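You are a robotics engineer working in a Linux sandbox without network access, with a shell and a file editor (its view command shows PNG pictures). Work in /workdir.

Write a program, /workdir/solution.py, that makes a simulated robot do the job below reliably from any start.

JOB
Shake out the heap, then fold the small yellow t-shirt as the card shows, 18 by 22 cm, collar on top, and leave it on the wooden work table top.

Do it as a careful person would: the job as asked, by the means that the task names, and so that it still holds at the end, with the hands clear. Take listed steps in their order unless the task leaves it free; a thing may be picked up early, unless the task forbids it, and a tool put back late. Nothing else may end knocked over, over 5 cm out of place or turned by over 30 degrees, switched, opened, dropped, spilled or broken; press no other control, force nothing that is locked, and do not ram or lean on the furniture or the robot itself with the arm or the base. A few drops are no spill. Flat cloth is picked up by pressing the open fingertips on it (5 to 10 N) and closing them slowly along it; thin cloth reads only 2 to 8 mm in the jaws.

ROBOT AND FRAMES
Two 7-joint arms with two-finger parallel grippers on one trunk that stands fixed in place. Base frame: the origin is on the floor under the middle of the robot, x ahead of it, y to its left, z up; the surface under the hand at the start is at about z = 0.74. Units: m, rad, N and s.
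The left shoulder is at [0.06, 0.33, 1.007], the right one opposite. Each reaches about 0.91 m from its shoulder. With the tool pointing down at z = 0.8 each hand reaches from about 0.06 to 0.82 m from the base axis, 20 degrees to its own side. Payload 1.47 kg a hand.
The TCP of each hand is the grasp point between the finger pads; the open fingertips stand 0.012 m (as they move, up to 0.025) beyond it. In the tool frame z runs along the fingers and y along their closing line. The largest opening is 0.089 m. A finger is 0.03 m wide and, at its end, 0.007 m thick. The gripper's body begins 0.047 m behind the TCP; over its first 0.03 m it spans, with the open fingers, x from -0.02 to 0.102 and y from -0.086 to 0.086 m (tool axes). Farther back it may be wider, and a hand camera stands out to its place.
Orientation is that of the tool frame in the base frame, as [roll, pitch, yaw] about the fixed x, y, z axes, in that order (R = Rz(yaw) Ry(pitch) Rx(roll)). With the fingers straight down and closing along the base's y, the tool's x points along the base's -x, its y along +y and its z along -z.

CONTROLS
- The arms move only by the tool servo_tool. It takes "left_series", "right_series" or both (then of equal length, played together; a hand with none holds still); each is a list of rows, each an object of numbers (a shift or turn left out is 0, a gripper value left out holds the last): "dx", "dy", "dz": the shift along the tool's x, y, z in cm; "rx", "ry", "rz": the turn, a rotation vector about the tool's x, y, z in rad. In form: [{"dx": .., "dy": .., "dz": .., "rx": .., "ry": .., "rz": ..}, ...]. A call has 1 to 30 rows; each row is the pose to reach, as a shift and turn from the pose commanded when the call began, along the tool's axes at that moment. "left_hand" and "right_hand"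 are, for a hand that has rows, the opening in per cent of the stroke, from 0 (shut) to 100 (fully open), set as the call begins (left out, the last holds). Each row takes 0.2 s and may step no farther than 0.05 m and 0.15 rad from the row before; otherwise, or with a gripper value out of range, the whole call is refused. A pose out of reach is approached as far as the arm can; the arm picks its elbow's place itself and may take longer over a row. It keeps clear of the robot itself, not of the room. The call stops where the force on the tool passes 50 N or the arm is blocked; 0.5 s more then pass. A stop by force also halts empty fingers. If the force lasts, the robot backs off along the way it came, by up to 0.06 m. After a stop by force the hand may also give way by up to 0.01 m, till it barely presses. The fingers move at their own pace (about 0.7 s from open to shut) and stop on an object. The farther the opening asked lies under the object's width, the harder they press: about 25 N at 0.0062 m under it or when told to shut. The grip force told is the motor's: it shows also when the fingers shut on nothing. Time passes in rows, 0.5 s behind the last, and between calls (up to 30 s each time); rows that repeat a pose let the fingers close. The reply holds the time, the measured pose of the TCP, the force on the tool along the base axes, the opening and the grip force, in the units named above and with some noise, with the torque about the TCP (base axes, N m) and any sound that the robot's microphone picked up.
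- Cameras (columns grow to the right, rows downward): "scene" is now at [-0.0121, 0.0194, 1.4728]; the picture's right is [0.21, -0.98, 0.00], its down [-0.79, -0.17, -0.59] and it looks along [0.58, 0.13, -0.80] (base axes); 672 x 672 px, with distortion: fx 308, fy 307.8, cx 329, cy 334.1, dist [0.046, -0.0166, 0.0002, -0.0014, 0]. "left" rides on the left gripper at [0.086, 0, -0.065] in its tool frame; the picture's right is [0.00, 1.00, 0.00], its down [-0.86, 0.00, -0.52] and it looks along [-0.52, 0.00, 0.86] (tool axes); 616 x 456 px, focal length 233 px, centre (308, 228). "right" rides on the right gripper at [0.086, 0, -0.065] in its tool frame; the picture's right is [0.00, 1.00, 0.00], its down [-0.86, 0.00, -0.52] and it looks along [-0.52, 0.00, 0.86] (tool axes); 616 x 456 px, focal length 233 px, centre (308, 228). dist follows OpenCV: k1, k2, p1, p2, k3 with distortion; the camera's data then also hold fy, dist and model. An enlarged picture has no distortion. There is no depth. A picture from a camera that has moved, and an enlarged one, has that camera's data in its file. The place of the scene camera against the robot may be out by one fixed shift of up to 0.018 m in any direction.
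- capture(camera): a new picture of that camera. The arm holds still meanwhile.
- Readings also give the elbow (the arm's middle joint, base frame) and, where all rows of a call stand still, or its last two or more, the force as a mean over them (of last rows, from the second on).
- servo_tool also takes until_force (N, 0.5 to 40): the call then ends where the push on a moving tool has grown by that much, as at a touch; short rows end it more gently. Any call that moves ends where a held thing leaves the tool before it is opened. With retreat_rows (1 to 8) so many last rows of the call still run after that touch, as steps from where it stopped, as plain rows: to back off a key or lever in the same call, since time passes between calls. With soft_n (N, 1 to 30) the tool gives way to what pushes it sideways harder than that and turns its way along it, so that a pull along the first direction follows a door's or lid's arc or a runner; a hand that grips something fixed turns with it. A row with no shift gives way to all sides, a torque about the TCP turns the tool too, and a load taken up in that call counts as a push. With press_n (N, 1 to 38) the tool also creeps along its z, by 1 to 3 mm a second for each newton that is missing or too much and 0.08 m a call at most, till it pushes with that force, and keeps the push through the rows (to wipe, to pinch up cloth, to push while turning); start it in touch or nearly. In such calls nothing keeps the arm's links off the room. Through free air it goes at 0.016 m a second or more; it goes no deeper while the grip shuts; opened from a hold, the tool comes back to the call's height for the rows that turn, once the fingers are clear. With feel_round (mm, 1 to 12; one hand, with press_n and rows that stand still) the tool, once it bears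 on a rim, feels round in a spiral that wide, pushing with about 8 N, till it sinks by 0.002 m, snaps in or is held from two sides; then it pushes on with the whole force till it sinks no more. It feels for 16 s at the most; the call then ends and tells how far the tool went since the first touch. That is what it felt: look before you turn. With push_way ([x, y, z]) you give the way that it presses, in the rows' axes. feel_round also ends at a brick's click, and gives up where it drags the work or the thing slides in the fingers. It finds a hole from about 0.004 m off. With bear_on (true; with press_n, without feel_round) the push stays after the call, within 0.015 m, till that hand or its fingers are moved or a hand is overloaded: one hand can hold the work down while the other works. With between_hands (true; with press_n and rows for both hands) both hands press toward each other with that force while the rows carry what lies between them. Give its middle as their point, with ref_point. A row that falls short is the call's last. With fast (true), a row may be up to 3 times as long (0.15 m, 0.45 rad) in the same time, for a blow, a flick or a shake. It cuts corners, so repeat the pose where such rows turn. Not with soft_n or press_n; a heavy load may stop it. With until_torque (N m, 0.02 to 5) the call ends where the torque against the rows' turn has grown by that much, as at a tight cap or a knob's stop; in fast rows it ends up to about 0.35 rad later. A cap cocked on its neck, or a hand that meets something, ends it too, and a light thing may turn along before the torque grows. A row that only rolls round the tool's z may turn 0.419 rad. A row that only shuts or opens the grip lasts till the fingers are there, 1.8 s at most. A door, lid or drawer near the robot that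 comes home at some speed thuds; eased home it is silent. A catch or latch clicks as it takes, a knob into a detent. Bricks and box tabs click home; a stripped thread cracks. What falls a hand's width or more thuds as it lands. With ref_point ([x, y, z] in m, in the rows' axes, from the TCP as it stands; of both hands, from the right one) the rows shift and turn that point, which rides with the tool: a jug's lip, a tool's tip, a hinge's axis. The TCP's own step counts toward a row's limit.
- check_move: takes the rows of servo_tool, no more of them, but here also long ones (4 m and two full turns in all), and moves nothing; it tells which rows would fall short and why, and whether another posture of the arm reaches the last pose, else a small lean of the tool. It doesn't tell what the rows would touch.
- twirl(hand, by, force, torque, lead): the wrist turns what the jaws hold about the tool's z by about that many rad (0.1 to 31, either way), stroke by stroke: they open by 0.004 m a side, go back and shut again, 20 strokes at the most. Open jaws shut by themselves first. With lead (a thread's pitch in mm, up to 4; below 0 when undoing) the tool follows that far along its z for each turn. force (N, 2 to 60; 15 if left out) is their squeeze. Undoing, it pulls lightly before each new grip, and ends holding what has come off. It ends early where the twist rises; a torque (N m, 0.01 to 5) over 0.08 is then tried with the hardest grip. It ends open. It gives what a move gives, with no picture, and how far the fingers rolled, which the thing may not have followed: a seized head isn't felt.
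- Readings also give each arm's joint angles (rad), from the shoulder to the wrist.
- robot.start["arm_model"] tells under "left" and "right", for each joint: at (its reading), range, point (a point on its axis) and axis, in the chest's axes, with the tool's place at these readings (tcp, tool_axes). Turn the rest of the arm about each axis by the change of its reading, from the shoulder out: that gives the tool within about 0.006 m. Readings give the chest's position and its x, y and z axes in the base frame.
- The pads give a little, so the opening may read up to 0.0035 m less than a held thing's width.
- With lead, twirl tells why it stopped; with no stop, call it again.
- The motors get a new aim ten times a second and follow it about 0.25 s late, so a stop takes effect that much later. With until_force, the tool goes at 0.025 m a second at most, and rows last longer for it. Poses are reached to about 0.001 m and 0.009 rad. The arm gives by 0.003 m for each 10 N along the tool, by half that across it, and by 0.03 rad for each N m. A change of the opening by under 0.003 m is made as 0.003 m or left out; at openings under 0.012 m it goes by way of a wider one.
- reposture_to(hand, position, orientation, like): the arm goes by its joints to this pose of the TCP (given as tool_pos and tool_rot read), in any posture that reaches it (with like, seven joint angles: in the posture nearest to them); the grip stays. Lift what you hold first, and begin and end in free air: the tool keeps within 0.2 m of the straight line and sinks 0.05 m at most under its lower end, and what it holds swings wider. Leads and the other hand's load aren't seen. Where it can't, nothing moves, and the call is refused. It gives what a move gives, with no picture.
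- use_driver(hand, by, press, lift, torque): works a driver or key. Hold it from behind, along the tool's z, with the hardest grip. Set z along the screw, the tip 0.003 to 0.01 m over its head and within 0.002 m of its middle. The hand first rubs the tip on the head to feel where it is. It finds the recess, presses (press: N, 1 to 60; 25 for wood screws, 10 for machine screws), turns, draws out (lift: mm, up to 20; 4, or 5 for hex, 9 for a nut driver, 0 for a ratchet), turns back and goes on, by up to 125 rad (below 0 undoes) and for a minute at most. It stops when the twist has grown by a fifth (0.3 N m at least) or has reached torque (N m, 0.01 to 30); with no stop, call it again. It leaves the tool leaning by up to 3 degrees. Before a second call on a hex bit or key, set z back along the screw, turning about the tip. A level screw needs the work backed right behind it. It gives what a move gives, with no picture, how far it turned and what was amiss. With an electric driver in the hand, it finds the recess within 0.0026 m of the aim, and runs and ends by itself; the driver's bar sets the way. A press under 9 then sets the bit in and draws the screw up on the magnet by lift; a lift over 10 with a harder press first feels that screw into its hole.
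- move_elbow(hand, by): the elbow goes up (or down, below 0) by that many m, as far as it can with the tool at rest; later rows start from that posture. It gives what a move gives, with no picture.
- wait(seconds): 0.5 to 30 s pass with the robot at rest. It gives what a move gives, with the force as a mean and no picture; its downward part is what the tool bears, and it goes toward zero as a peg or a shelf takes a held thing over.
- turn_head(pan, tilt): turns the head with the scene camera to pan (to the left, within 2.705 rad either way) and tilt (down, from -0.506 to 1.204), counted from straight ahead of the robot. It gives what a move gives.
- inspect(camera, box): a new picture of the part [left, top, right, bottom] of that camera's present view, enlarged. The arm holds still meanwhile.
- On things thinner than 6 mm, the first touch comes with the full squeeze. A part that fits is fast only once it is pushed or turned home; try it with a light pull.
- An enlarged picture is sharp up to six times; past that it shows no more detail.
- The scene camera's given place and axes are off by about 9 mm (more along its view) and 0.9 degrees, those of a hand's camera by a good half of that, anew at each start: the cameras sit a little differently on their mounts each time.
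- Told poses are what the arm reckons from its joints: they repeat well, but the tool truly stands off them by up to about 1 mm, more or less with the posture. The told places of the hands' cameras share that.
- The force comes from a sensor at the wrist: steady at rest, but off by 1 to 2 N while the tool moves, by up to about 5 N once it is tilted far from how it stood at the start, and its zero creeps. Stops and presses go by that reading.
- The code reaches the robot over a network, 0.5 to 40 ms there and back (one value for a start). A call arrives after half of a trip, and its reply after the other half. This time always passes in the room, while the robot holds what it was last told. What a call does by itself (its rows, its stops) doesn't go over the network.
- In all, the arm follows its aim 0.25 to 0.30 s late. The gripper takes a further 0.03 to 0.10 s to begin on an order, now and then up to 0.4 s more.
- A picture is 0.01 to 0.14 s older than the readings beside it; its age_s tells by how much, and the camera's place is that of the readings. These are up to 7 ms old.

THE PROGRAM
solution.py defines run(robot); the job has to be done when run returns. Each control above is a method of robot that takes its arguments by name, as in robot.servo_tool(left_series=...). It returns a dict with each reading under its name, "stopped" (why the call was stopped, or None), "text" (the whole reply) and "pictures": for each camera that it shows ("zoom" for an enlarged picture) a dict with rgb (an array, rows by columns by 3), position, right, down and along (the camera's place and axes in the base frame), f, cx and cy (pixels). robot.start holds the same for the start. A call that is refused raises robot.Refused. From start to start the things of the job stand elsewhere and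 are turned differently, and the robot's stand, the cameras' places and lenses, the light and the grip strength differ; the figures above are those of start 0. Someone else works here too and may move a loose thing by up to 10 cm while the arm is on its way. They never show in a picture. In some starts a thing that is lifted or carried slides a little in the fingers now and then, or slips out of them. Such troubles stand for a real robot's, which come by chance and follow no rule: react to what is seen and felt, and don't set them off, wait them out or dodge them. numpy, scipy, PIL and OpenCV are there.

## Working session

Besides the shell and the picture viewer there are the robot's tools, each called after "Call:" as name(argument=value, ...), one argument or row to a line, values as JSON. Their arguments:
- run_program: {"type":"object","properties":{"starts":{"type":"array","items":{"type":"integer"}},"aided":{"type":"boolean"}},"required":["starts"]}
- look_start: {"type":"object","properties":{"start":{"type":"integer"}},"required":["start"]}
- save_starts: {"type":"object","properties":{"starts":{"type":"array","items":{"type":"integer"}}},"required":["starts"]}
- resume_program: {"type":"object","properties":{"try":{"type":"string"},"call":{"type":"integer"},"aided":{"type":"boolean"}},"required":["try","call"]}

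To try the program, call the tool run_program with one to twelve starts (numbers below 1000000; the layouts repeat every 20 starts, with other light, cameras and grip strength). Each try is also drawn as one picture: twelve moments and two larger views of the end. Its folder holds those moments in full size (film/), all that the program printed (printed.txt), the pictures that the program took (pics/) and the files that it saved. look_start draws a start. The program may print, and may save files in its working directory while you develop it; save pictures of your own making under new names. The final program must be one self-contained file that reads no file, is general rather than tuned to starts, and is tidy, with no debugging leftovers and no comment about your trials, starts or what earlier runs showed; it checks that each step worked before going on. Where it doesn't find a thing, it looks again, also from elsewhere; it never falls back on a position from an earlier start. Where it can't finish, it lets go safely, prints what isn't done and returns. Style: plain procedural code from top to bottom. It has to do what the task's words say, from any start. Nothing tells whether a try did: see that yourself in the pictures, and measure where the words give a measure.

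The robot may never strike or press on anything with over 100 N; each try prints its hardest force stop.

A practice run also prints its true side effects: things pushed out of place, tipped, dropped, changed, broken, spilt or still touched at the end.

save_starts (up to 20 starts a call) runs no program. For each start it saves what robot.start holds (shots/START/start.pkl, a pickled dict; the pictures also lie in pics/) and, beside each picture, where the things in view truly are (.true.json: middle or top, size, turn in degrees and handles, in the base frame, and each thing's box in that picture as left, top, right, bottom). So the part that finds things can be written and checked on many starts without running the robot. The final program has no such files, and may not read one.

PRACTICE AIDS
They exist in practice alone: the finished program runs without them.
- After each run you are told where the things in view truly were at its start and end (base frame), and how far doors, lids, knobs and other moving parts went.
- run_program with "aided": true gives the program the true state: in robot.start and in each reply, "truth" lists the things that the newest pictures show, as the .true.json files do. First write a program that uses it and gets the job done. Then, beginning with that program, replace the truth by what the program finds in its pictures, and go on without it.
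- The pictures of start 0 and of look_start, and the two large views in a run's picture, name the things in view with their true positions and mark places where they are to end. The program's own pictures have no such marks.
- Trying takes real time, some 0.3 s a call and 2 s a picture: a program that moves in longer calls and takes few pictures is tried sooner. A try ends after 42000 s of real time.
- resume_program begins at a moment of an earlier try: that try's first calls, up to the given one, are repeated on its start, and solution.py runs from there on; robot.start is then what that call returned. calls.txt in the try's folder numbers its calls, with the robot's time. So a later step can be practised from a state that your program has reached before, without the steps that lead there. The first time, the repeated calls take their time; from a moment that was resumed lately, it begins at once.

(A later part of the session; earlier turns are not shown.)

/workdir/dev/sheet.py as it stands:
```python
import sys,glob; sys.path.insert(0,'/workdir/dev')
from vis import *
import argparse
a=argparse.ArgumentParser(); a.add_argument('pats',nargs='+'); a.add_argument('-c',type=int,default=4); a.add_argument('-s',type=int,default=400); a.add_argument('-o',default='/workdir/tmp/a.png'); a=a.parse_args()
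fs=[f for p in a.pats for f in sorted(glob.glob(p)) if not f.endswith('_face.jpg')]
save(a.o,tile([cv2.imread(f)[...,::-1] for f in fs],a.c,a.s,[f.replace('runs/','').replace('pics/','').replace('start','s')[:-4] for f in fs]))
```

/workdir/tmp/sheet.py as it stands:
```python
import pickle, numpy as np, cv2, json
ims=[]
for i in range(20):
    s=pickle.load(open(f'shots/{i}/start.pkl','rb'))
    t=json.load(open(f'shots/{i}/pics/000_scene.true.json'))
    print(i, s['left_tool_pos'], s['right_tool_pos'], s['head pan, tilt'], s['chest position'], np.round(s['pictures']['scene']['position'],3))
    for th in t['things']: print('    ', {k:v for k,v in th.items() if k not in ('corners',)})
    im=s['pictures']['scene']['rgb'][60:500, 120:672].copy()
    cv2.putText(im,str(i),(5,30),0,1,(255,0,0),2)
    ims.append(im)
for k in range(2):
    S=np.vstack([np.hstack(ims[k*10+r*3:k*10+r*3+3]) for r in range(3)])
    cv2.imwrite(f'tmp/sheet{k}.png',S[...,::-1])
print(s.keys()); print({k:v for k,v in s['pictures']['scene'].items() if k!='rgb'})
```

```bash
cd /workdir/src; cat c_spread.py
```

```text
# ---------------------------------------------------------------- getting ready

def get_ready():
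    """Bring the arms to a handy posture, set the cameras right and find the table's height and front edge."""
    robot = state["robot"]
    for hand in HANDS:
        take_posture(hand, at((0.55, 0.22 * SIDE[hand]), 0.3), down())
    scene_ready()  #dev
    state["mount"] = {}
    for x, y in ((0.74, 0.0), (0.70, -0.12), (0.76, 0.1)):
        go_and_rest(lookout(x, y, 0.62))
        for hand in HANDS:
            found = hand not in state["mount"] and mount_error(robot.capture(camera=hand)["pictures"][hand])
            if found:
                state["mount"][hand] = found
        if len(state["mount"]) == 2:
            break
    else:
        raise Stuck("the hand cameras do not show the fingers clearly")
    shirt = look()
    state["edge"] = front_edge(shirt["views"])
    log("edge", state["edge"])  #dev
    spots = [np.array([state["edge"] + 0.12, y]) for y in (-0.3, -0.15, 0.15, 0.3)]
    spot = max(spots, key=lambda xy: np.linalg.norm(nearest(shirt["outline"], xy) - xy))
    hand = "left" if spot[1] > 0 else "right"
    travel([{h: aside(h) for h in HANDS} | {hand: (at(spot, 0.09), down())}], 0.1, 30, fast=True)
    travel([{hand: (at(spot, 0.035), down())}], 0.03)
    travel([{hand: (at(spot, -0.035), down())}], 0.005, until_force=4)
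    if not state["reply"]["stopped"]:
        raise Stuck("the table top was not felt")
    report("touch")  #dev
    state["table"] = tip(hand)[2] + 0.0003 * max(state["reply"][hand + "_wrist_force"][2], 0)
    log("table", state["table"])  #dev
    travel([raised([hand], 0.09)])


# ---------------------------------------------------------------- shaking out and spreading

def inward(shirt, point):
    near = GRID[shirt["mask"] & (np.linalg.norm(GRID - point, axis=-1) < 0.04)]
    return unit(near.mean(0) - point)


def in_reach(points):
    """Which points lie on the table where one hand or the other can pinch them."""
    far = np.hypot(points[..., 0] - 0.06, abs(points[..., 1]) - 0.33)
    return (points[..., 0] > state["edge"] + 0.012) & (far < 0.88)


def lay_in_line(hand):
    """Let the shirt hang from one hand, shake it and lay it out along the table."""
    side, x = SIDE[hand], state["edge"] + 0.13
    top, axes = pose(hand, at((x, 0.25 * side), 0.61), 0.0, 0.5)
    shake = [{hand: (top - UP * drop, axes), "step": 0.14} for drop in (0.11, 0, 0, 0.11, 0, 0)]
    travel([raised([hand], 0.06), {hand: (top, axes)}] + shake, 0.085, fast=True)
    report("  hanging")  #dev
    travel([{hand: pose(hand, at((x, 0.16 * side), 0.47), -0.3 * side, 0.4)},
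            {hand: pose(hand, at((x + 0.01, -0.28 * side), 0.02), -0.9 * side)}], 0.065, fast=True)
    state["held"] = [tip(hand)[:2]]
    let_go()


def hang_by(shirt, point, deeper):
    hand = "left" if point[1] > -0.02 else "right"
    into = inward(shirt, point)
    pinch({hand: pinch_pose(hand, point + (0.016 + deeper) * into, angle_of(into))})
    lay_in_line(hand)


def give_way(hand, turn):
    """How far the nearer hand of a pair leans, to stay under the other arm when the pair is turned."""
    return 0.38 * max(np.sin(turn) * SIDE[hand], 0) ** 3


def pair_poses(first, second, ordered=False):
    """Pinches at two places, closing across the line between them; if ordered, the left hand prefers the first."""
    options = []
    for left, right, bonus in ((first, second, ordered), (second, first, 0)):
        line = angle_of(left - right)
        if np.sin(line) > -0.25:
            poses = {hand: pinch_pose(hand, xy, line, give_way(hand, line - np.pi / 2))
                     for hand, xy in zip(HANDS, (left, right))}
            room = min(gap(poses), gap(hover(poses, 0.11)))
            if room > 0.13 and all(reaches(hand, *hover(poses, 0.03)[hand]) for hand in HANDS):
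                options.append((room + bonus, poses))
    return max(options, key=lambda option: option[0], default=(0, None))[1]


def pair(x, height, half, y=0.0, turn=0.0):
    """Both hands on a level line through (x, y), turned from straight across by turn."""
    line = way(np.pi / 2 + turn) * half
    return {hand: pose(hand, at(np.array([x, y]) + line * SIDE[hand], height), state["headings"][hand] + turn,
                       give_way(hand, turn)) for hand in HANDS}


def pull():
    forces = [np.array(state["reply"][hand + "_wrist_force"]) for hand in HANDS]
    return float((forces[1] - forces[0]) @ unit(tip("left") - tip("right")) / 2)


def lift_pair(depth, most):
    """Lift the shirt in both hands, draw its upper edge taut and shake it; gives half the distance of the hands."""
    line = (tip("left") - tip("right"))[:2]
    turn = wrap(angle_of(line) - np.pi / 2)
    state["headings"] = {hand: np.pi / 2 * np.sign(wrap(heading_of(hand) - turn)) for hand in HANDS}
    half = min(np.linalg.norm(line) / 2, most) - 0.008
    middle = (tip("left") + tip("right"))[:2] / 2
    x, height = state["edge"] + 0.05, depth + 0.06
    halfway = pair((middle[0] + x) / 2, height / 2 + 0.03, half, middle[1] / 2, turn / 2)
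    travel([raised(HANDS, 0.05), halfway, pair(x, height, half)], 0.075, fast=True)
    report("  raised")  #dev
    slack = min(pull(), 1.5)
    while pull() < slack + 0.8 and half < most:
        half += 0.008 if half > most - 0.04 and most < 0.2 else 0.012
        travel([pair(x, height, half)])
        log("   half", half, "pull", pull())  #dev
    half -= min(0.008, max(pull() - slack - 1.2, 0) * 0.002)
    travel([pair(x, height - drop, half) for drop in (0.08, 0, 0, 0.08, 0, 0)], 0.14, fast=True)
    report("  shaken")  #dev
    shot(at((x, 0), height - 0.17), 0.33, "pair")  #dev
    return half


def drag_out(depth, half, step):
    """Lower the hanging shirt in front of the table and draw it over the edge, so that it lies smooth."""
    edge = state["edge"]
    end = edge + 0.035 + depth
    travel([dict(pair(edge - 0.05, tip("left")[2] - state["table"], half), step=0.021), pair(edge - 0.04, 0.13, half),
            pair(edge + 0.09, 0.05, half), pair(end - 0.04, 0.03, half), dict(pair(end, 0.018, half), step=0.03)],
           step, fast=step > 0.047)
    report("  laid")  #dev
    state["held"] = [tip(hand)[:2] for hand in HANDS]
    let_go()


def change_hands(half):
    """Lay the held edge down pointing away from the robot, and take it again with the hands changed over."""
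    turn = np.pi / 2 if state["headings"]["left"] < 0 else -np.pi / 2
    side, x = np.sign(turn), state["edge"] + 0.06 + half
    travel([pair(x - 0.06, 0.42, half, 0.26 * side, 0.5 * turn), pair(x - 0.02, 0.22, half, 0.17 * side, 0.75 * turn),
            pair(x, 0.06, half, 0.04 * side, turn), dict(pair(x, 0.018, half, -0.02 * side, turn), step=0.03)],
           0.06, fast=True)
    spots = {hand: tip(other)[:2] - (0, BITE * side) for hand, other in zip(HANDS, HANDS[::-1])}
    let_go()
    shirt = look()
    mark("swap", shirt, list(spots.values()))  #dev
    edges = {hand: nearest(shirt["outline"], spot) for hand, spot in spots.items()}
    if any(np.linalg.norm(edges[hand] - spots[hand]) > 0.03 for hand in HANDS):
        raise Trouble("the shoulders are not where they were laid")
    pinch({hand: pinch_pose(hand, edge + (0, 0.004 * side), 0.0, give_way(hand, -turn))
           for hand, edge in edges.items()})


def hold_shoulders(poses, shirt, fit):
    """Take the shirt by its shoulders and lay it face down, with the hem toward the robot."""
    depth = PLACES["shoulder"][0] - BITE
    left, right = (poses[hand][0][:2] for hand in HANDS)
    turns_over = across(left - right) @ (placed(fit, MIDDLE) - left) < 0
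    log("   print", len(shirt["print"]), "turns over", turns_over)  #dev
    pinch(poses)
    half = lift_pair(depth, 0.175)
    if shows_print(shirt) != turns_over:
        change_hands(half)
        half = lift_pair(depth, 0.175)
    drag_out(depth, half, 0.046)


def hold_hem(poses):
    depth = HALF[:, 0].max() - BITE
    pinch(poses)
    drag_out(depth, lift_pair(depth, 0.165), 0.06)


def hold_corners(poses):
    """Take the shirt by any two corners and lay it out; the closer they are, the deeper it hangs."""
    pinch(poses)
    half = lift_pair(0.42, 0.275)
    drag_out(np.clip(0.79 - 2 * half, 0.33, 0.43), half, 0.06)


def edge_poses(shirt, fit, name, deeper):
    """Pinches on both shoulders or both hem corners, if they lie free."""
    points = [free_place(shirt, fit, name, side) for side in (1, -1)]
    if points[0] is None or points[1] is None or not in_reach(np.array(points)).all():
        return None
    line = unit(points[0] - points[1])
    into = across(line) * np.sign(across(line) @ (placed(fit, MIDDLE) - points[0]))
    inset = 0.012 if name == "hem" else 0.0
    spots = []
    for point, side in zip(points, (1, -1)):
        offsets = shirt["outline"] - (point - line * side * inset)
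        close = offsets[(abs(offsets @ line) < 0.003) & (abs(offsets @ into) < 0.03)] @ into
        spots.append(point - line * side * inset + into * (INSET + deeper + (close.min() if len(close) else 0)))
    return pair_poses(*spots[::-1 if shows_print(shirt) else 1], ordered=name == "shoulder")


def bluntness(shirt, points, radius):
    """The share of a disc round each point that is cloth: a quarter at a square corner, half on a straight edge."""
    cloth = GRID[::2, ::2][shirt["mask"][::2, ::2]]
    counts = [np.count_nonzero(np.linalg.norm(cloth - point, axis=1) < radius) for point in points]
    return np.array(counts) * (2 * CELL) ** 2 / (np.pi * radius ** 2)


def corners(shirt):
    """The ends that were last held, the more pointed first, and the corner that lies farthest from them."""
    points = shirt["outline"][in_reach(shirt["outline"])][::2]
    if len(points) == 0:
        raise Stuck("the shirt is out of reach")
    middle = GRID[shirt["mask"]].mean(0)
    blunt = bluntness(shirt, points, 0.04)
    ends = [points[np.argmax((points - place) @ unit(place - middle) - 0.2 * blunt
                             - 2 * np.maximum(np.linalg.norm(points - place, axis=1) - 0.05, 0))]
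            for place in state["held"]]
    if len(ends) == 2:
        ends = [ends[k] for k in np.argsort(bluntness(shirt, ends, 0.09))]
        depth = abs((points - ends[0]) @ across(unit(ends[1] - ends[0])))
    else:
        depth = np.linalg.norm(points - (ends[0] if ends else middle), axis=1)
    best = np.argmax(depth - 0.15 * blunt)
    return ends, points[best], depth[best]


def open_further(shirt, fit, share, done):
    """Do the one hold that promises most for the shirt as it lies, and name it."""
    deeper = 0.006 * done[-3:].count("miss")
    holds_made = [name for name in done if name != "miss"]
    known = share > (0.92 if shirt["area"] < 0.1 else 0.87 if shirt["area"] < 0.12 else 0.82) and deeper < 0.015
    note = "%.2f a%.3f" % (share, shirt["area"])  #dev
    if known and holds_made[-3:] != ["shoulders"] * 3 and (poses := edge_poses(shirt, fit, "shoulder", deeper)):
        mark("shoulders", shirt, [p[0] for p in poses.values()], fit, note)  #dev
        hold_shoulders(poses, shirt, fit)
        return "shoulders"
    if known and holds_made[-1] != "hem" and (poses := edge_poses(shirt, fit, "hem", deeper)):
        mark("hem", shirt, [p[0] for p in poses.values()], fit, note)  #dev
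        hold_hem(poses)
        return "hem"
    ends, corner, depth = corners(shirt)
    note += " d%.2f" % depth  #dev
    stuck = holds_made[-4:] == ["corners"] * 4 or deeper > 0.015
    if not stuck and depth > (0.11 if len(ends) == 2 else 0.3):
        for end in ends:
            spots = [point + (0.016 + deeper) * inward(shirt, point) for point in (end, corner)]
            if np.linalg.norm(end - corner) > 0.2 and (poses := pair_poses(*spots)):
                mark("corners", shirt, [p[0] for p in poses.values()], fit, note)  #dev
                hold_corners(poses)
                return "corners"
    point = ends[0] if len(ends) == 2 and depth <= 0.11 else corner
    mark("line", shirt, [point], fit, note)  #dev
    hang_by(shirt, point, deeper)
    return "line"


def recover():
    """After a slip or a stop, lay down whatever a hand still holds."""
    holding = [hand for hand in HANDS if holds(hand)]
    empty = [hand for hand in HANDS if hand not in holding[:1]]
    state["shut"], state["held"] = set(holding[:1]), []
    travel([raised(empty, 0.002), raised(empty, 0.004), raised(empty, 0.1)], opening=60)
    travel([{hand: aside(hand) for hand in empty}])
    if holding:
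        lay_in_line(holding[0])


def lies_ready(shirt, frame, slack):
    """Whether the shirt lies face down and square before the robot, within that slack of its full size."""
    if shows_print(shirt) or shirt["area"] < 0.135 or abs(frame[1]) > 0.15 or abs(frame[0][1]) > 0.06:
        return False
    frame, widths = centred(shirt, frame, 0.22)
    stations = np.array([-0.13, -0.09, -0.05, 0.05, 0.09, 0.13])
    hem, top = (border(shirt, frame, 0, side, stations) for side in (-1, 1))
    sideways = local(shirt["outline"], frame)[:, 1]
    lacking = (2 * HALF[0, 1] - widths.min(), np.interp(-abs(stations), -HALF[3:7, 1], HALF[3:7, 0]).mean() - top.mean(),
               np.ptp(hem) - 0.005, 0.4 * (PLACES["sleeve"][1] - min(sideways.max(), -sideways.min())))
    from_edge = np.array([world((0, side * HALF[0, 1]), frame)[0] for side in (1, -1)]) - state["edge"]
    log("   ready?", np.array(lacking), slack, from_edge, frame[1], "tips", sideways.max(), sideways.min())  #dev
    return np.max(lacking) < slack and 0 < from_edge.min() and from_edge.max() < 0.07


def spread():
    """Shake out the shirt and lay it flat, face down; gives it as seen, with a frame at the middle of its hem."""
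    done = ["heap"]
    while state["reply"]["time"] < LAST_HOLD:
        try:
            shirt = look()
            fit, share = fit_pattern(shirt)
            log("==", done, share, fit, time.strftime("%H:%M:%S"))  #dev
            frame = placed(fit, (0, 0)), wrap(fit[2])
            if lies_ready(shirt, frame, 0.012 + 0.004 * min(done.count("shoulders"), 3)):
                return shirt, frame
            done.append(open_further(shirt, fit, share, done))
        except Missed:
            log("MISSED"); report("  missed")  #dev
            let_go()
            done.append("miss")
        except Trouble as trouble:
            print("Putting the shirt down again:", trouble)
            log("TROUBLE", trouble); report("  trouble")  #dev
            recover()
            done.append("heap")
    raise Stuck("the shirt could not be spread flat")
```

```bash
cd /workdir; cat tmp/t13.py; cat tmp/t6.py; cat dev/ed.py; cat dev/lg.sh; ls runs | tail -40; cat src/x_pat.py
```

```text
import sys,glob,numpy as np,cv2
exec(open('/workdir/src/a_base.py').read())
for d in sorted(glob.glob('/workdir/runs/%s_*'%sys.argv[1])):
    o=[d[-7:]]
    for n in ('three','five','end'):
        f=sorted(glob.glob(d+'/m*_%s.npz'%n))
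        if not f: continue
        z=np.load(f[-1]); P=z['outline']
        (cx,cy),(a,b),ang=cv2.minAreaRect((P*1000).astype(np.float32)); a+=2;b+=2
        A=z['mask'].sum()*4
        w,l=sorted((a,b))
        th=np.radians(ang); Q=(GRID[z['mask']]*1000-(cx,cy))@np.array([way(th),across(way(th))]).T
        lo,hi=np.percentile(Q,(3,97),axis=0); core=(hi-lo)/0.94; mid=(hi+lo)/2
        out=np.max(np.maximum(Q.max(0)-mid,mid-Q.min(0))+1-core/2)
        o.append('%s %3.0f x %3.0f fill %.2f core %3.0f x %3.0f out %2.0f |'%(n,w,l,A/a/b,*sorted(core),out))
    print(*o)
import sys,os; sys.path.insert(0,'/workdir/dev'); os.chdir('/workdir/tmp/fake'); os.system('rm -f *.jpg *.npz')
from fake2 import *
G={}; exec(open('/workdir/solution.py').read(),G)
P=G['PATTERN']; rect=lambda a,b,c,d:[(a,c),(b,c),(b,d),(a,d)]
def once(fit):
    fit=np.array(fit); e=G['rim'](P); d=G['beyond'](fit,e)[:,None]; n=G['way'](fit[3])
    return dict(cloth=[G['placed'](fit,e-np.maximum(d,0)*n),G['placed'](fit,e-(d+np.maximum(d,0))*n)])
heap=[(0.48,0.16),(0.55,0.26),(0.66,0.2),(0.65,0.05),(0.55,0.08)]
line=[(0.54,-0.3),(0.6,-0.05),(0.58,0.1),(0.5,0.07),(0.47,0.0)]
line2=[(0.54,-0.3),(0.6,-0.05),(0.56,0.2),(0.5,0.07),(0.47,0.0)]
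diag=once([0.69,0.0,np.pi/2+0.876,2.45,0.07])
hemst=once([0.64,0.02,5.08,1.18,0.08])
x1=P+(0.438,0)
one=x1.copy(); one[:,1]=np.maximum(one[:,1],-0.09)
fold=[x1,one,dict(cloth=[rect(.438,.881,-.09,.09)],held=[rect(.5,.67,-.09,.09)]),rect(.43,.665,-.09,.09),dict(cloth=[rect(.53,.75,-.09,.09)],ink=[rect(.66,.70,-.02,.02)])]
shapes={'a':[heap,line,line2,diag,(0.88,0)-P]+fold,'b':[heap,line,hemst,(0.88,0)-P]+fold,'c':fold}[sys.argv[1]]
sc=Shapes(shapes,[0])
r=Fake(3,sc); r.thick=0.006; G['run'](r); print(r.t,r.calls)
def sub(f,a,b,n=1):
    f='/workdir/src/'+f; s=open(f).read(); assert s.count(a)>=1,(f,a); assert n==0 or s.count(a)==n,(f,a,s.count(a)); open(f,'w').write(s.replace(a,b))
#!/bin/bash
grep -v "        Q\|servo\|^look\|mount" runs/$1/log.txt | sed -E 's/ F \[[^]]*\]//g; s/\{\}//' | cut -c1-${2:-200}
014_start3
015_start3
016_start3
017_start20
017_start21
017_start22
017_start23
017_start24
017_start25
017_start26
017_start27
017_start28
017_start29
017_start30
017_start31
018_start32
018_start33
018_start34
018_start35
018_start36
018_start37
018_start38
018_start39
018_start40
018_start41
018_start42
018_start43
019_start24
022_start44
022_start45
022_start46
022_start47
022_start48
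022_start49
022_start50
022_start51
022_start52
022_start53
022_start54
022_start55

def quick(robot, mounts):
    state.update(robot=robot, reply=robot.start, table=0.74, shut=set(), held=[], edge=0.404)
    state["scene"] = robot.capture(camera="scene")["pictures"]["scene"]
    state["mount"] = {h: (np.array(e) / 1000, np.array(m)) for h, (m, e) in zip(HANDS, mounts)}


def run(robot):
    try:
        log("start", time.strftime("%H:%M:%S"))
        quick(robot, [([-95.75, 60.5, 102.0, 62.25], [-1.398, -1.054, 9.753, 1.081, -1.505, -4.065]),
                      ([-95.5, 59.25, 77.75, 58.5], [4.373, -3.739, -4.588, 0.329, 1.596, 1.496])])
        frame = (np.array([0.443, -0.007]), 0.116)
        travel([close_pair(frame, 0.175, 0.1)], 0.1, 25, fast=True)
        travel([close_pair(frame, 0.175, 0.05), dict(close_pair(frame, 0.175, 0.008), step=0.025), close_pair(frame, 0.175, 0.008)])
        report("pat sides")
        travel([close_pair(frame, 0.175, 0.07)])
        report("up")
        spot = lambda u, h: {"right": (at(world((u, 0), frame), h), down(frame[1]))}
        travel([{"left": aside("left")}, spot(0.175, 0.08)], 0.1, 55, fast=True)
        for u in (0.175, 0.13):
            travel([spot(u, 0.055), dict(spot(u, 0.01), step=0.025), spot(u, 0.01)])
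            report("pat")
            travel([spot(u, 0.06)])
            report("up")
        shirt = look(0.012, 0.56)
        frame, widths = centred(shirt, squared(shirt, frame, (0, 0)), 0.19)
        sizes("end", shirt, frame, 0.22)
        log("   widths", widths, "length", far_end(shirt, frame), "print", len(shirt["print"]))
    except Exception:
        log(traceback.format_exc())
        print("CRASH")
    log("end", time.strftime("%H:%M:%S"))
```

```bash
cd /workdir; python3 tmp/t13.py 022; for s in 44 45 46 47 48 49 50 51 52 53 54 55; do echo "--- $s"; grep -A12 "^## three\|^## four\|^## five\|^## end" runs/022_start$s/log.txt | grep "widths\|VARIANT" | cut -c1-160; grep "VARIANT" runs/022_start$s/log.txt; grep "     T" runs/022_start$s/log.txt | tail -6 | sed -E 's/.*top ([0-9.]+).*/\1/' | tr '\n' ' '; echo; done
```

```text
start44 three 190 x 240 fill 0.91 core 183 x 229 out  9 | five 179 x 219 fill 0.92 core 173 x 209 out  8 | end 182 x 222 fill 0.92 core 175 x 211 out  8 |
start45 three 180 x 230 fill 0.90 core 173 x 215 out 11 | five 177 x 212 fill 0.90 core 168 x 205 out  7 | end 180 x 215 fill 0.93 core 172 x 210 out  6 |
start46 three 182 x 238 fill 0.92 core 177 x 226 out 10 | five 193 x 208 fill 0.89 core 182 x 196 out  8 | end 195 x 213 fill 0.89 core 182 x 202 out  7 |
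start47 three 185 x 228 fill 0.90 core 179 x 211 out 14 | five 193 x 214 fill 0.91 core 186 x 200 out 11 | end 194 x 212 fill 0.91 core 187 x 201 out  9 |
start48 three 179 x 237 fill 0.91 core 172 x 223 out 11 | five 184 x 213 fill 0.91 core 177 x 201 out  7 | end 184 x 215 fill 0.92 core 177 x 205 out  7 |
start49 three 187 x 234 fill 0.90 core 181 x 216 out 13 | five 191 x 212 fill 0.91 core 183 x 202 out  7 | end 192 x 217 fill 0.93 core 185 x 209 out  6 |
start50 three 187 x 237 fill 0.90 core 181 x 221 out 11 | five 181 x 215 fill 0.94 core 175 x 209 out  3 | end 184 x 221 fill 0.95 core 178 x 215 out  3 |
start51 three 188 x 232 fill 0.90 core 181 x 217 out 12 | five 184 x 214 fill 0.89 core 175 x 201 out 11 | end 180 x 219 fill 0.92 core 175 x 206 out 11 |
start52 three 188 x 238 fill 0.88 core 174 x 226 out 12 | five 185 x 210 fill 0.90 core 172 x 201 out  7 | end 188 x 213 fill 0.89 core 173 x 206 out 11 |
start53 three 182 x 232 fill 0.91 core 175 x 221 out  7 | five 182 x 211 fill 0.91 core 175 x 200 out  7 | end 182 x 210 fill 0.94 core 177 x 202 out  7 |
start54 three 184 x 228 fill 0.91 core 177 x 215 out 11 | five 187 x 212 fill 0.88 core 179 x 196 out 13 | end 185 x 215 fill 0.91 core 178 x 202 out 10 |
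start55 three 188 x 239 fill 0.91 core 180 x 227 out 10 | five 186 x 219 fill 0.91 core 180 x 206 out 11 | end 188 x 224 fill 0.90 core 181 x 209 out 13 |
--- 44
   widths [0.181, 0.19] length 0.239
   widths [0.168, 0.175] length 0.209 rosette [0.15, -0.012]
   widths [0.175, 0.173] length 0.21 rosette [0.147, -0.012]
   END widths [0.18, 0.174] length 0.221 stray 0.002 skew 0.002 rosette [0.145, -0.011]
   VARIANT 0.04 0.035
0.809 0.801 0.8 0.776 0.776 0.769 
--- 45
   widths [0.177, 0.175] length 0.227
   widths [0.161, 0.169] length 0.211 rosette [0.166, -0.007]
   widths [0.165, 0.172] length 0.21 rosette [0.161, -0.004]
   END widths [0.171, 0.174] length 0.214 stray 0.002 skew 0.002 rosette [0.162, -0.003]
   VARIANT 0.04 0.07
0.813 0.788 0.788 0.776 0.776 0.769 
--- 46
   widths [0.174, 0.184] length 0.238
   widths [0.197, 0.172] length 0.199 rosette [0.144, -0.019]
   widths [0.198, 0.172] length 0.202 rosette [0.14, -0.018]
   END widths [0.2, 0.172] length 0.212 stray 0.002 skew 0.005 rosette [0.14, -0.018]
   VARIANT 0.022 0.035
0.808 0.783 0.783 0.778 0.778 0.771 
--- 47
   widths [0.18, 0.18] length 0.226
   widths [0.186, 0.181] length 0.202 rosette [0.135, -0.011]
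   widths [0.191, 0.186] length 0.206 rosette [0.13, -0.012]
   END widths [0.193, 0.185] length 0.213 stray 0.002 skew 0.003 rosette [0.124, -0.011]
   VARIANT 0.04 0.07
0.813 0.786 0.786 0.776 0.776 0.77 
--- 48
   widths [0.17, 0.178] length 0.235
   widths [0.169, 0.182] length 0.203 rosette [0.138, 0.003]
   widths [0.174, 0.183] length 0.21 rosette [0.136, -0.0]
   END widths [0.174, 0.184] length 0.214 stray 0.002 skew 0.006 rosette [0.134, -0.0]
   VARIANT 0.04 0.035
0.804 0.786 0.786 0.781 0.781 0.772 
--- 49
   widths [0.183, 0.183] length 0.232
   widths [0.18, 0.193] length 0.209 rosette [0.155, 0.001]
   widths [0.182, 0.189] length 0.209 rosette [0.154, 0.001]
   END widths [0.19, 0.188] length 0.218 stray 0.002 skew 0.003 rosette [0.154, -0.001]
   VARIANT 0.022 0.07
0.797 0.786 0.786 0.787 0.787 0.771 
--- 50
   widths [0.186, 0.182] length 0.233
   widths [0.174, 0.182] length 0.213 rosette [0.158, -0.012]
   widths [0.175, 0.18] length 0.213 rosette [0.156, -0.013]
   END widths [0.181, 0.182] length 0.221 stray 0.002 skew 0.005 rosette [0.158, -0.013]
   VARIANT 0.04 0.07
0.815 0.779 0.779 0.775 0.775 0.771 
--- 51
   widths [0.191, 0.175] length 0.232
   widths [0.165, 0.179] length 0.198 rosette [0.138, 0.003]
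   widths [0.169, 0.18] length 0.204 rosette [0.134, 0.001]
   END widths [0.176, 0.176] length 0.218 stray 0.002 skew 0.004 rosette [0.133, 0.003]
   VARIANT 0.04 0.035
0.806 0.811 0.811 0.779 0.779 0.768 
--- 52
   widths [0.164, 0.187] length 0.237
   widths [0.178, 0.166] length 0.204 rosette [0.146, -0.009]
   widths [0.181, 0.165] length 0.206 rosette [0.147, -0.009]
   END widths [0.18, 0.168] length 0.214 stray 0.005 skew 0.006 rosette [0.144, -0.008]
   VARIANT 0.04 0.07
0.812 0.782 0.782 0.778 0.778 0.77 
--- 53
   widths [0.172, 0.182] length 0.23
   widths [0.181, 0.169] length 0.207 rosette [0.15, -0.0]
   widths [0.183, 0.171] length 0.204 rosette [0.139, 0.001]
   END widths [0.184, 0.175] length 0.211 stray 0.003 skew 0.006 rosette [0.142, 0.0]
   VARIANT 0.04 0.035
0.81 0.796 0.796 0.773 0.773 0.769 
--- 54
   widths [0.181, 0.179] length 0.226
   widths [0.17, 0.181] length 0.194 rosette [0.128, -0.017]
   widths [0.18, 0.186] length 0.2 rosette [0.118, -0.016]
   END widths [0.18, 0.181] length 0.213 stray 0.002 skew 0.008 rosette [0.123, -0.016]
   VARIANT 0.022 0.035
0.802 0.791 0.791 0.778 0.778 0.777 
--- 55
   widths [0.177, 0.185] length 0.238
   widths [0.189, 0.173] length 0.21 rosette [0.147, -0.017]
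   widths [0.189, 0.174] length 0.207 rosette [0.146, -0.017]
   END widths [0.191, 0.175] length 0.223 stray 0.002 skew 0.005 rosette [0.143, -0.015]
   VARIANT 0.04 0.035
0.81 0.779 0.779 0.778 0.778 0.772 
```

```bash
cd /workdir; ls runs/022_start44; ls runs/022_start44/film | head -20; python3 dev/sheet.py 'runs/022_start*/d*_end.jpg' -c 6 -s 330
```

```text
calls.txt
d01_line.jpg
d02_corners.jpg
d03_pair.jpg
d04_corners.jpg
d05_pair.jpg
d06_shoulders.jpg
d07_pair.jpg
d08_swap.jpg
d09_pair.jpg
d10_flat.jpg
d11_flat.jpg
d12_side.jpg
d13_one.jpg
d14_one.jpg
d15_side.jpg
d16_two.jpg
d17_two.jpg
d18_midway.jpg
d19_three.jpg
d20_three.jpg
d21_hanging.jpg
d22_four.jpg
d23_four.jpg
d24_five.jpg
d25_five.jpg
d26_end.jpg
d27_end.jpg
film
film.png
log.txt
m01_line.npz
m02_corners.npz
m04_corners.npz
m06_shoulders.npz
m08_swap.npz
m10_flat.npz
m12_side.npz
m13_one.npz
m15_side.npz
m16_two.npz
m18_midway.npz
m19_three.npz
m22_four.npz
m24_five.npz
m26_end.npz
pics
printed.txt
solution.py
00_0s.png
01_15s.png
02_35s.png
03_57s.png
04_74s.png
05_95s.png
06_113s.png
07_138s.png
08_167s.png
09_201s.png
10_239s.png
11_270s.png
```

View /workdir/tmp/a.png

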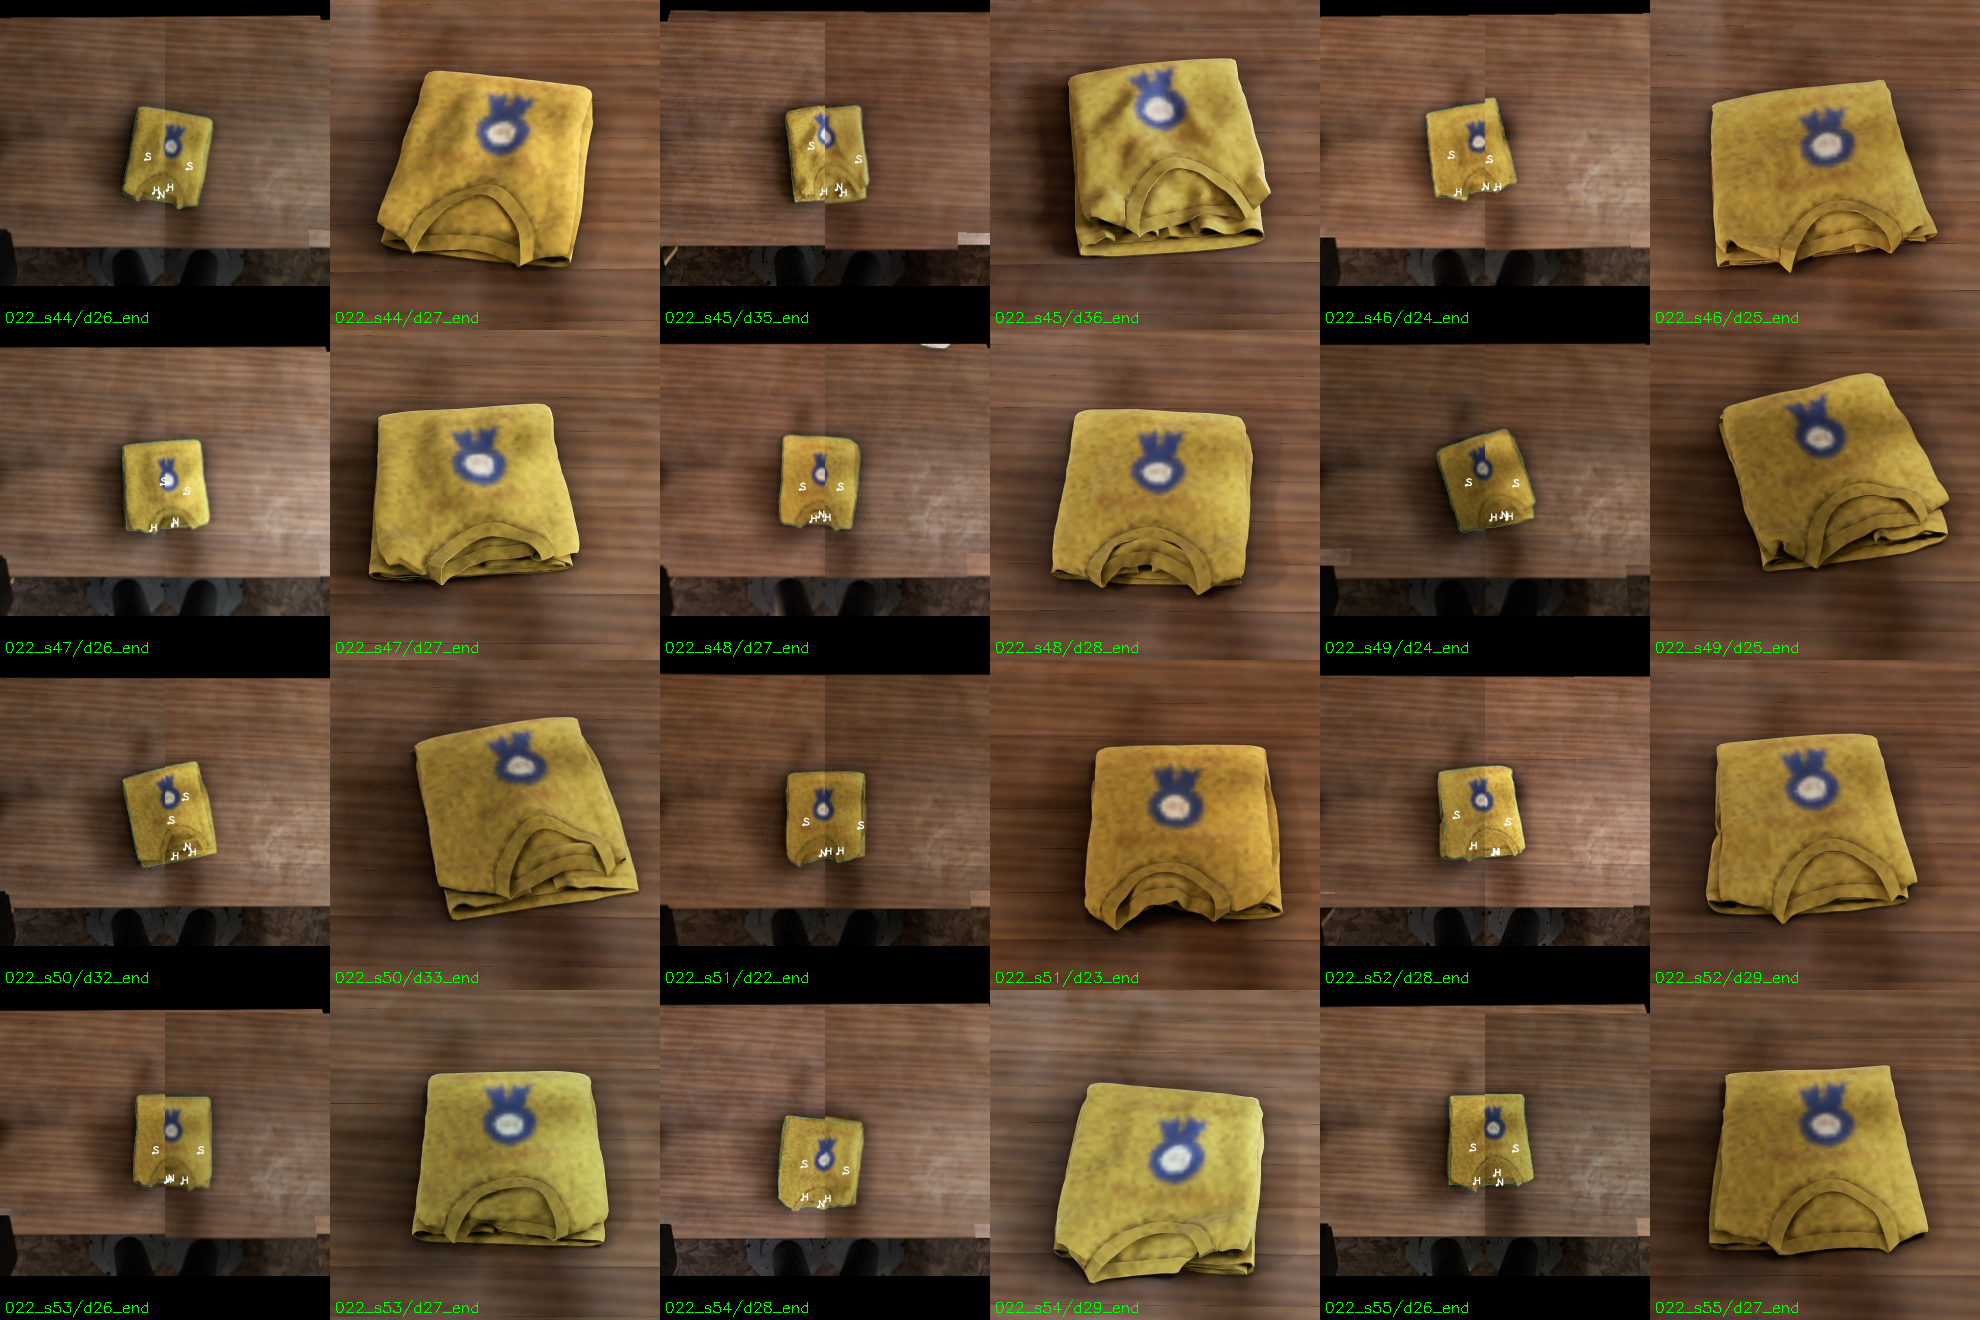

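```bash
cd /workdir; grep -v "        Q\|servo" runs/019_start24/log.txt | cut -c1-220; grep -h "     T" runs/022_start44/log.txt | head -30 | cut -c1-200 | sed -E 's/.*open/open/' | tr '\n' ';'; ls runs | head -30; grep -n "own_corners" -r shots/0/pics/*.true.json | head -2 | cut -c1-900
```

```text
start 19:43:45
REPOSTURE left [1.435, -0.185, -0.925, 1.794, -0.325, 1.187, 0.572]
REPOSTURE right [1.311, -0.175, -0.813, 1.812, -0.307, 1.169, 0.569]
look t 261.3 | l [0.55, 0.15, 1.101] F [-0.5, 0.6, 0.0] w 0.0887 | r [0.55, -0.15, 1.101] F [-0.4, 0.1, 0.0] w 0.0887
     T H [[0.484, -0.03, 0.766], [0.477, 0.007, 0.758]] S [[0.555, -0.041, 0.76], [0.565, 0.029, 0.766]] N [0.559, 0.085, 0.778] open 0.26 top 0.806 {}
## four frame [0.449, -0.009] 0.113
   L [0.057, 0.082, 0.089, 0.095, 0.093, 0.095, 0.094, 0.096, 0.1, 0.086, 0.057]
   R [-0.082, -0.088, -0.088, -0.096, -0.099, -0.099, -0.097, -0.093, -0.085, -0.075, -0.07]
   near [0.007, -0.003, -0.005, -0.003, -0.001, 0.004, 0.006, 0.012, 0.018]
   far [0.182, 0.216, 0.219, 0.217, 0.209, 0.211, 0.212, 0.207, 0.192]
FAULT the shirt did not turn over in one piece
  stroked t 271.8 | l [0.442, 0.05, 0.821] F [0.3, 1.1, -0.3] w 0.0308 | r [0.456, -0.068, 0.821] F [0.0, 0.0, 0.1] w 0.0308
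     T H [[0.479, -0.037, 0.766], [0.466, -0.001, 0.755]] S [[0.545, -0.04, 0.757], [0.549, 0.031, 0.765]] N [0.504, 0.064, 0.766] open 0.27 top 0.808 {}
  stroked t 275.8 | l [0.436, 0.107, 0.822] F [0.3, 1.2, 0.0] w 0.0308 | r [0.45, -0.009, 0.822] F [-0.5, 0.3, 0.2] w 0.0308
     T H [[0.476, -0.037, 0.766], [0.462, 0.001, 0.754]] S [[0.536, -0.037, 0.757], [0.542, 0.033, 0.764]] N [0.488, 0.055, 0.772] open 0.26 top 0.801 {}
look t 291.2 | l [0.55, 0.149, 1.101] F [-0.5, 0.7, -0.3] w 0.0887 | r [0.55, -0.151, 1.101] F [-0.3, 0.0, 0.2] w 0.0887
     T H [[0.463, -0.038, 0.755], [0.461, 0.001, 0.753]] S [[0.536, -0.042, 0.751], [0.541, 0.033, 0.76]] N [0.475, 0.032, 0.763] open 0.27 top 0.785 {}
## end frame [0.438, -0.01] 0.154
   L [0.082, 0.098, 0.099, 0.1, 0.099, 0.098, 0.099, 0.102, 0.103, 0.077, -0.021]
   R [-0.094, -0.095, -0.098, -0.101, -0.104, -0.105, -0.103, -0.099, -0.088, -0.079, -0.063]
   near [0.001, -0.002, -0.003, -0.002, -0.001, 0.0, 0.001, 0.004, 0.011]
   far [0.191, 0.209, 0.209, 0.208, 0.205, 0.199, 0.188, 0.194, 0.187]
   END widths [0.198, 0.201] length 0.212 stray 0.006 skew 0.021 rosette [0.168, 0.024]
RESULT ['its size is off', 'its edges stray']
end 291.2 19:52:33
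open 0.21 top 0.86 {};open 0.21 top 0.86 {};open 0.21 top 0.86 {};open 0.21 top 0.86 {};open 0.2 top 0.859 {};open 0.12 top 1.358 {};open 0.36 top 0.783 {};open 0.36 top 0.783 {};open 0.36 top 0.779 {};open 0.34 top 0.779 {};open 0.18 top 1.236 {};open 0.16 top 1.24 {};open 0.65 top 0.779 {};open 0.66 top 0.769 {};open 0.66 top 0.769 {};open 0.67 top 0.77 {};open 0.66 top 0.77 {};open 0.17 top 1.233 {};open 0.17 top 1.238 {};open 0.91 top 0.772 {};open 0.95 top 0.76 {};open 0.95 top 0.76 {};open 0.95 top 0.76 {};open 0.95 top 0.76 {};open 0.21 top 1.187 {};open 0.16 top 1.196 {};open 0.76 top 0.774 {};open 0.76 top 0.774 {};open 0.76 top 0.772 {};open 0.76 top 0.77 {};001_start0
003_start0
004_start1
004_start2
004_start3
004_start4
005_start0
005_start1
005_start11
005_start12
005_start2
005_start3
005_start4
005_start5
005_start6
005_start7
005_start8
005_start9
006_start0
006_start2
006_start3
006_start5
007_start3
008_start0
008_start1
008_start2
008_start4
009_start3
010_start3
011_start3
shots/0/pics/000_left.true.json:1:{"time_s": 0.0, "things": [{"name": "wooden work table top", "top": [0.805, -0.105, 0.74], "size": [1.18, 0.78], "yaw": -90.0}, {"name": "small yellow t-shirt", "centre": [0.579, 0.152, 0.774], "corners": [[0.589, 0.261, 0.749], [0.478, 0.176, 0.742], [0.654, 0.049, 0.746], [0.686, 0.132, 0.753]], "top_z": 0.86, "own_corners": [[0.648, 0.152, 0.742], [0.591, 0.152, 0.741], [0.55, 0.246, 0.741], [0.638, 0.07, 0.745]], "lies_open": 0.21, "neck": [0.488, 0.157, 0.741], "box": [280, 166, 397, 273]}]}
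shots/0/pics/000_right.true.json:1:{"time_s": 0.0, "things": [{"name": "wooden work table top", "top": [0.805, -0.105, 0.74], "size": [1.18, 0.78], "yaw": -90.0}, {"name": "small yellow t-shirt", "centre": [0.579, 0.152, 0.774], "corners": [[0.589, 0.261, 0.749], [0.478, 0.176, 0.742], [0.654, 0.049, 0.746], [0.686, 0.132, 0.753]], "top_z": 0.86, "own_corners": [[0.648, 0.152, 0.742], [0.591, 0.152, 0.741], [0.55, 0.246, 0.741], [0.638, 0.07, 0.745]], "lies_open": 0.21, "neck": [0.488, 0.157, 0.741], "box": [519, 186, 616, 284]}]}
```

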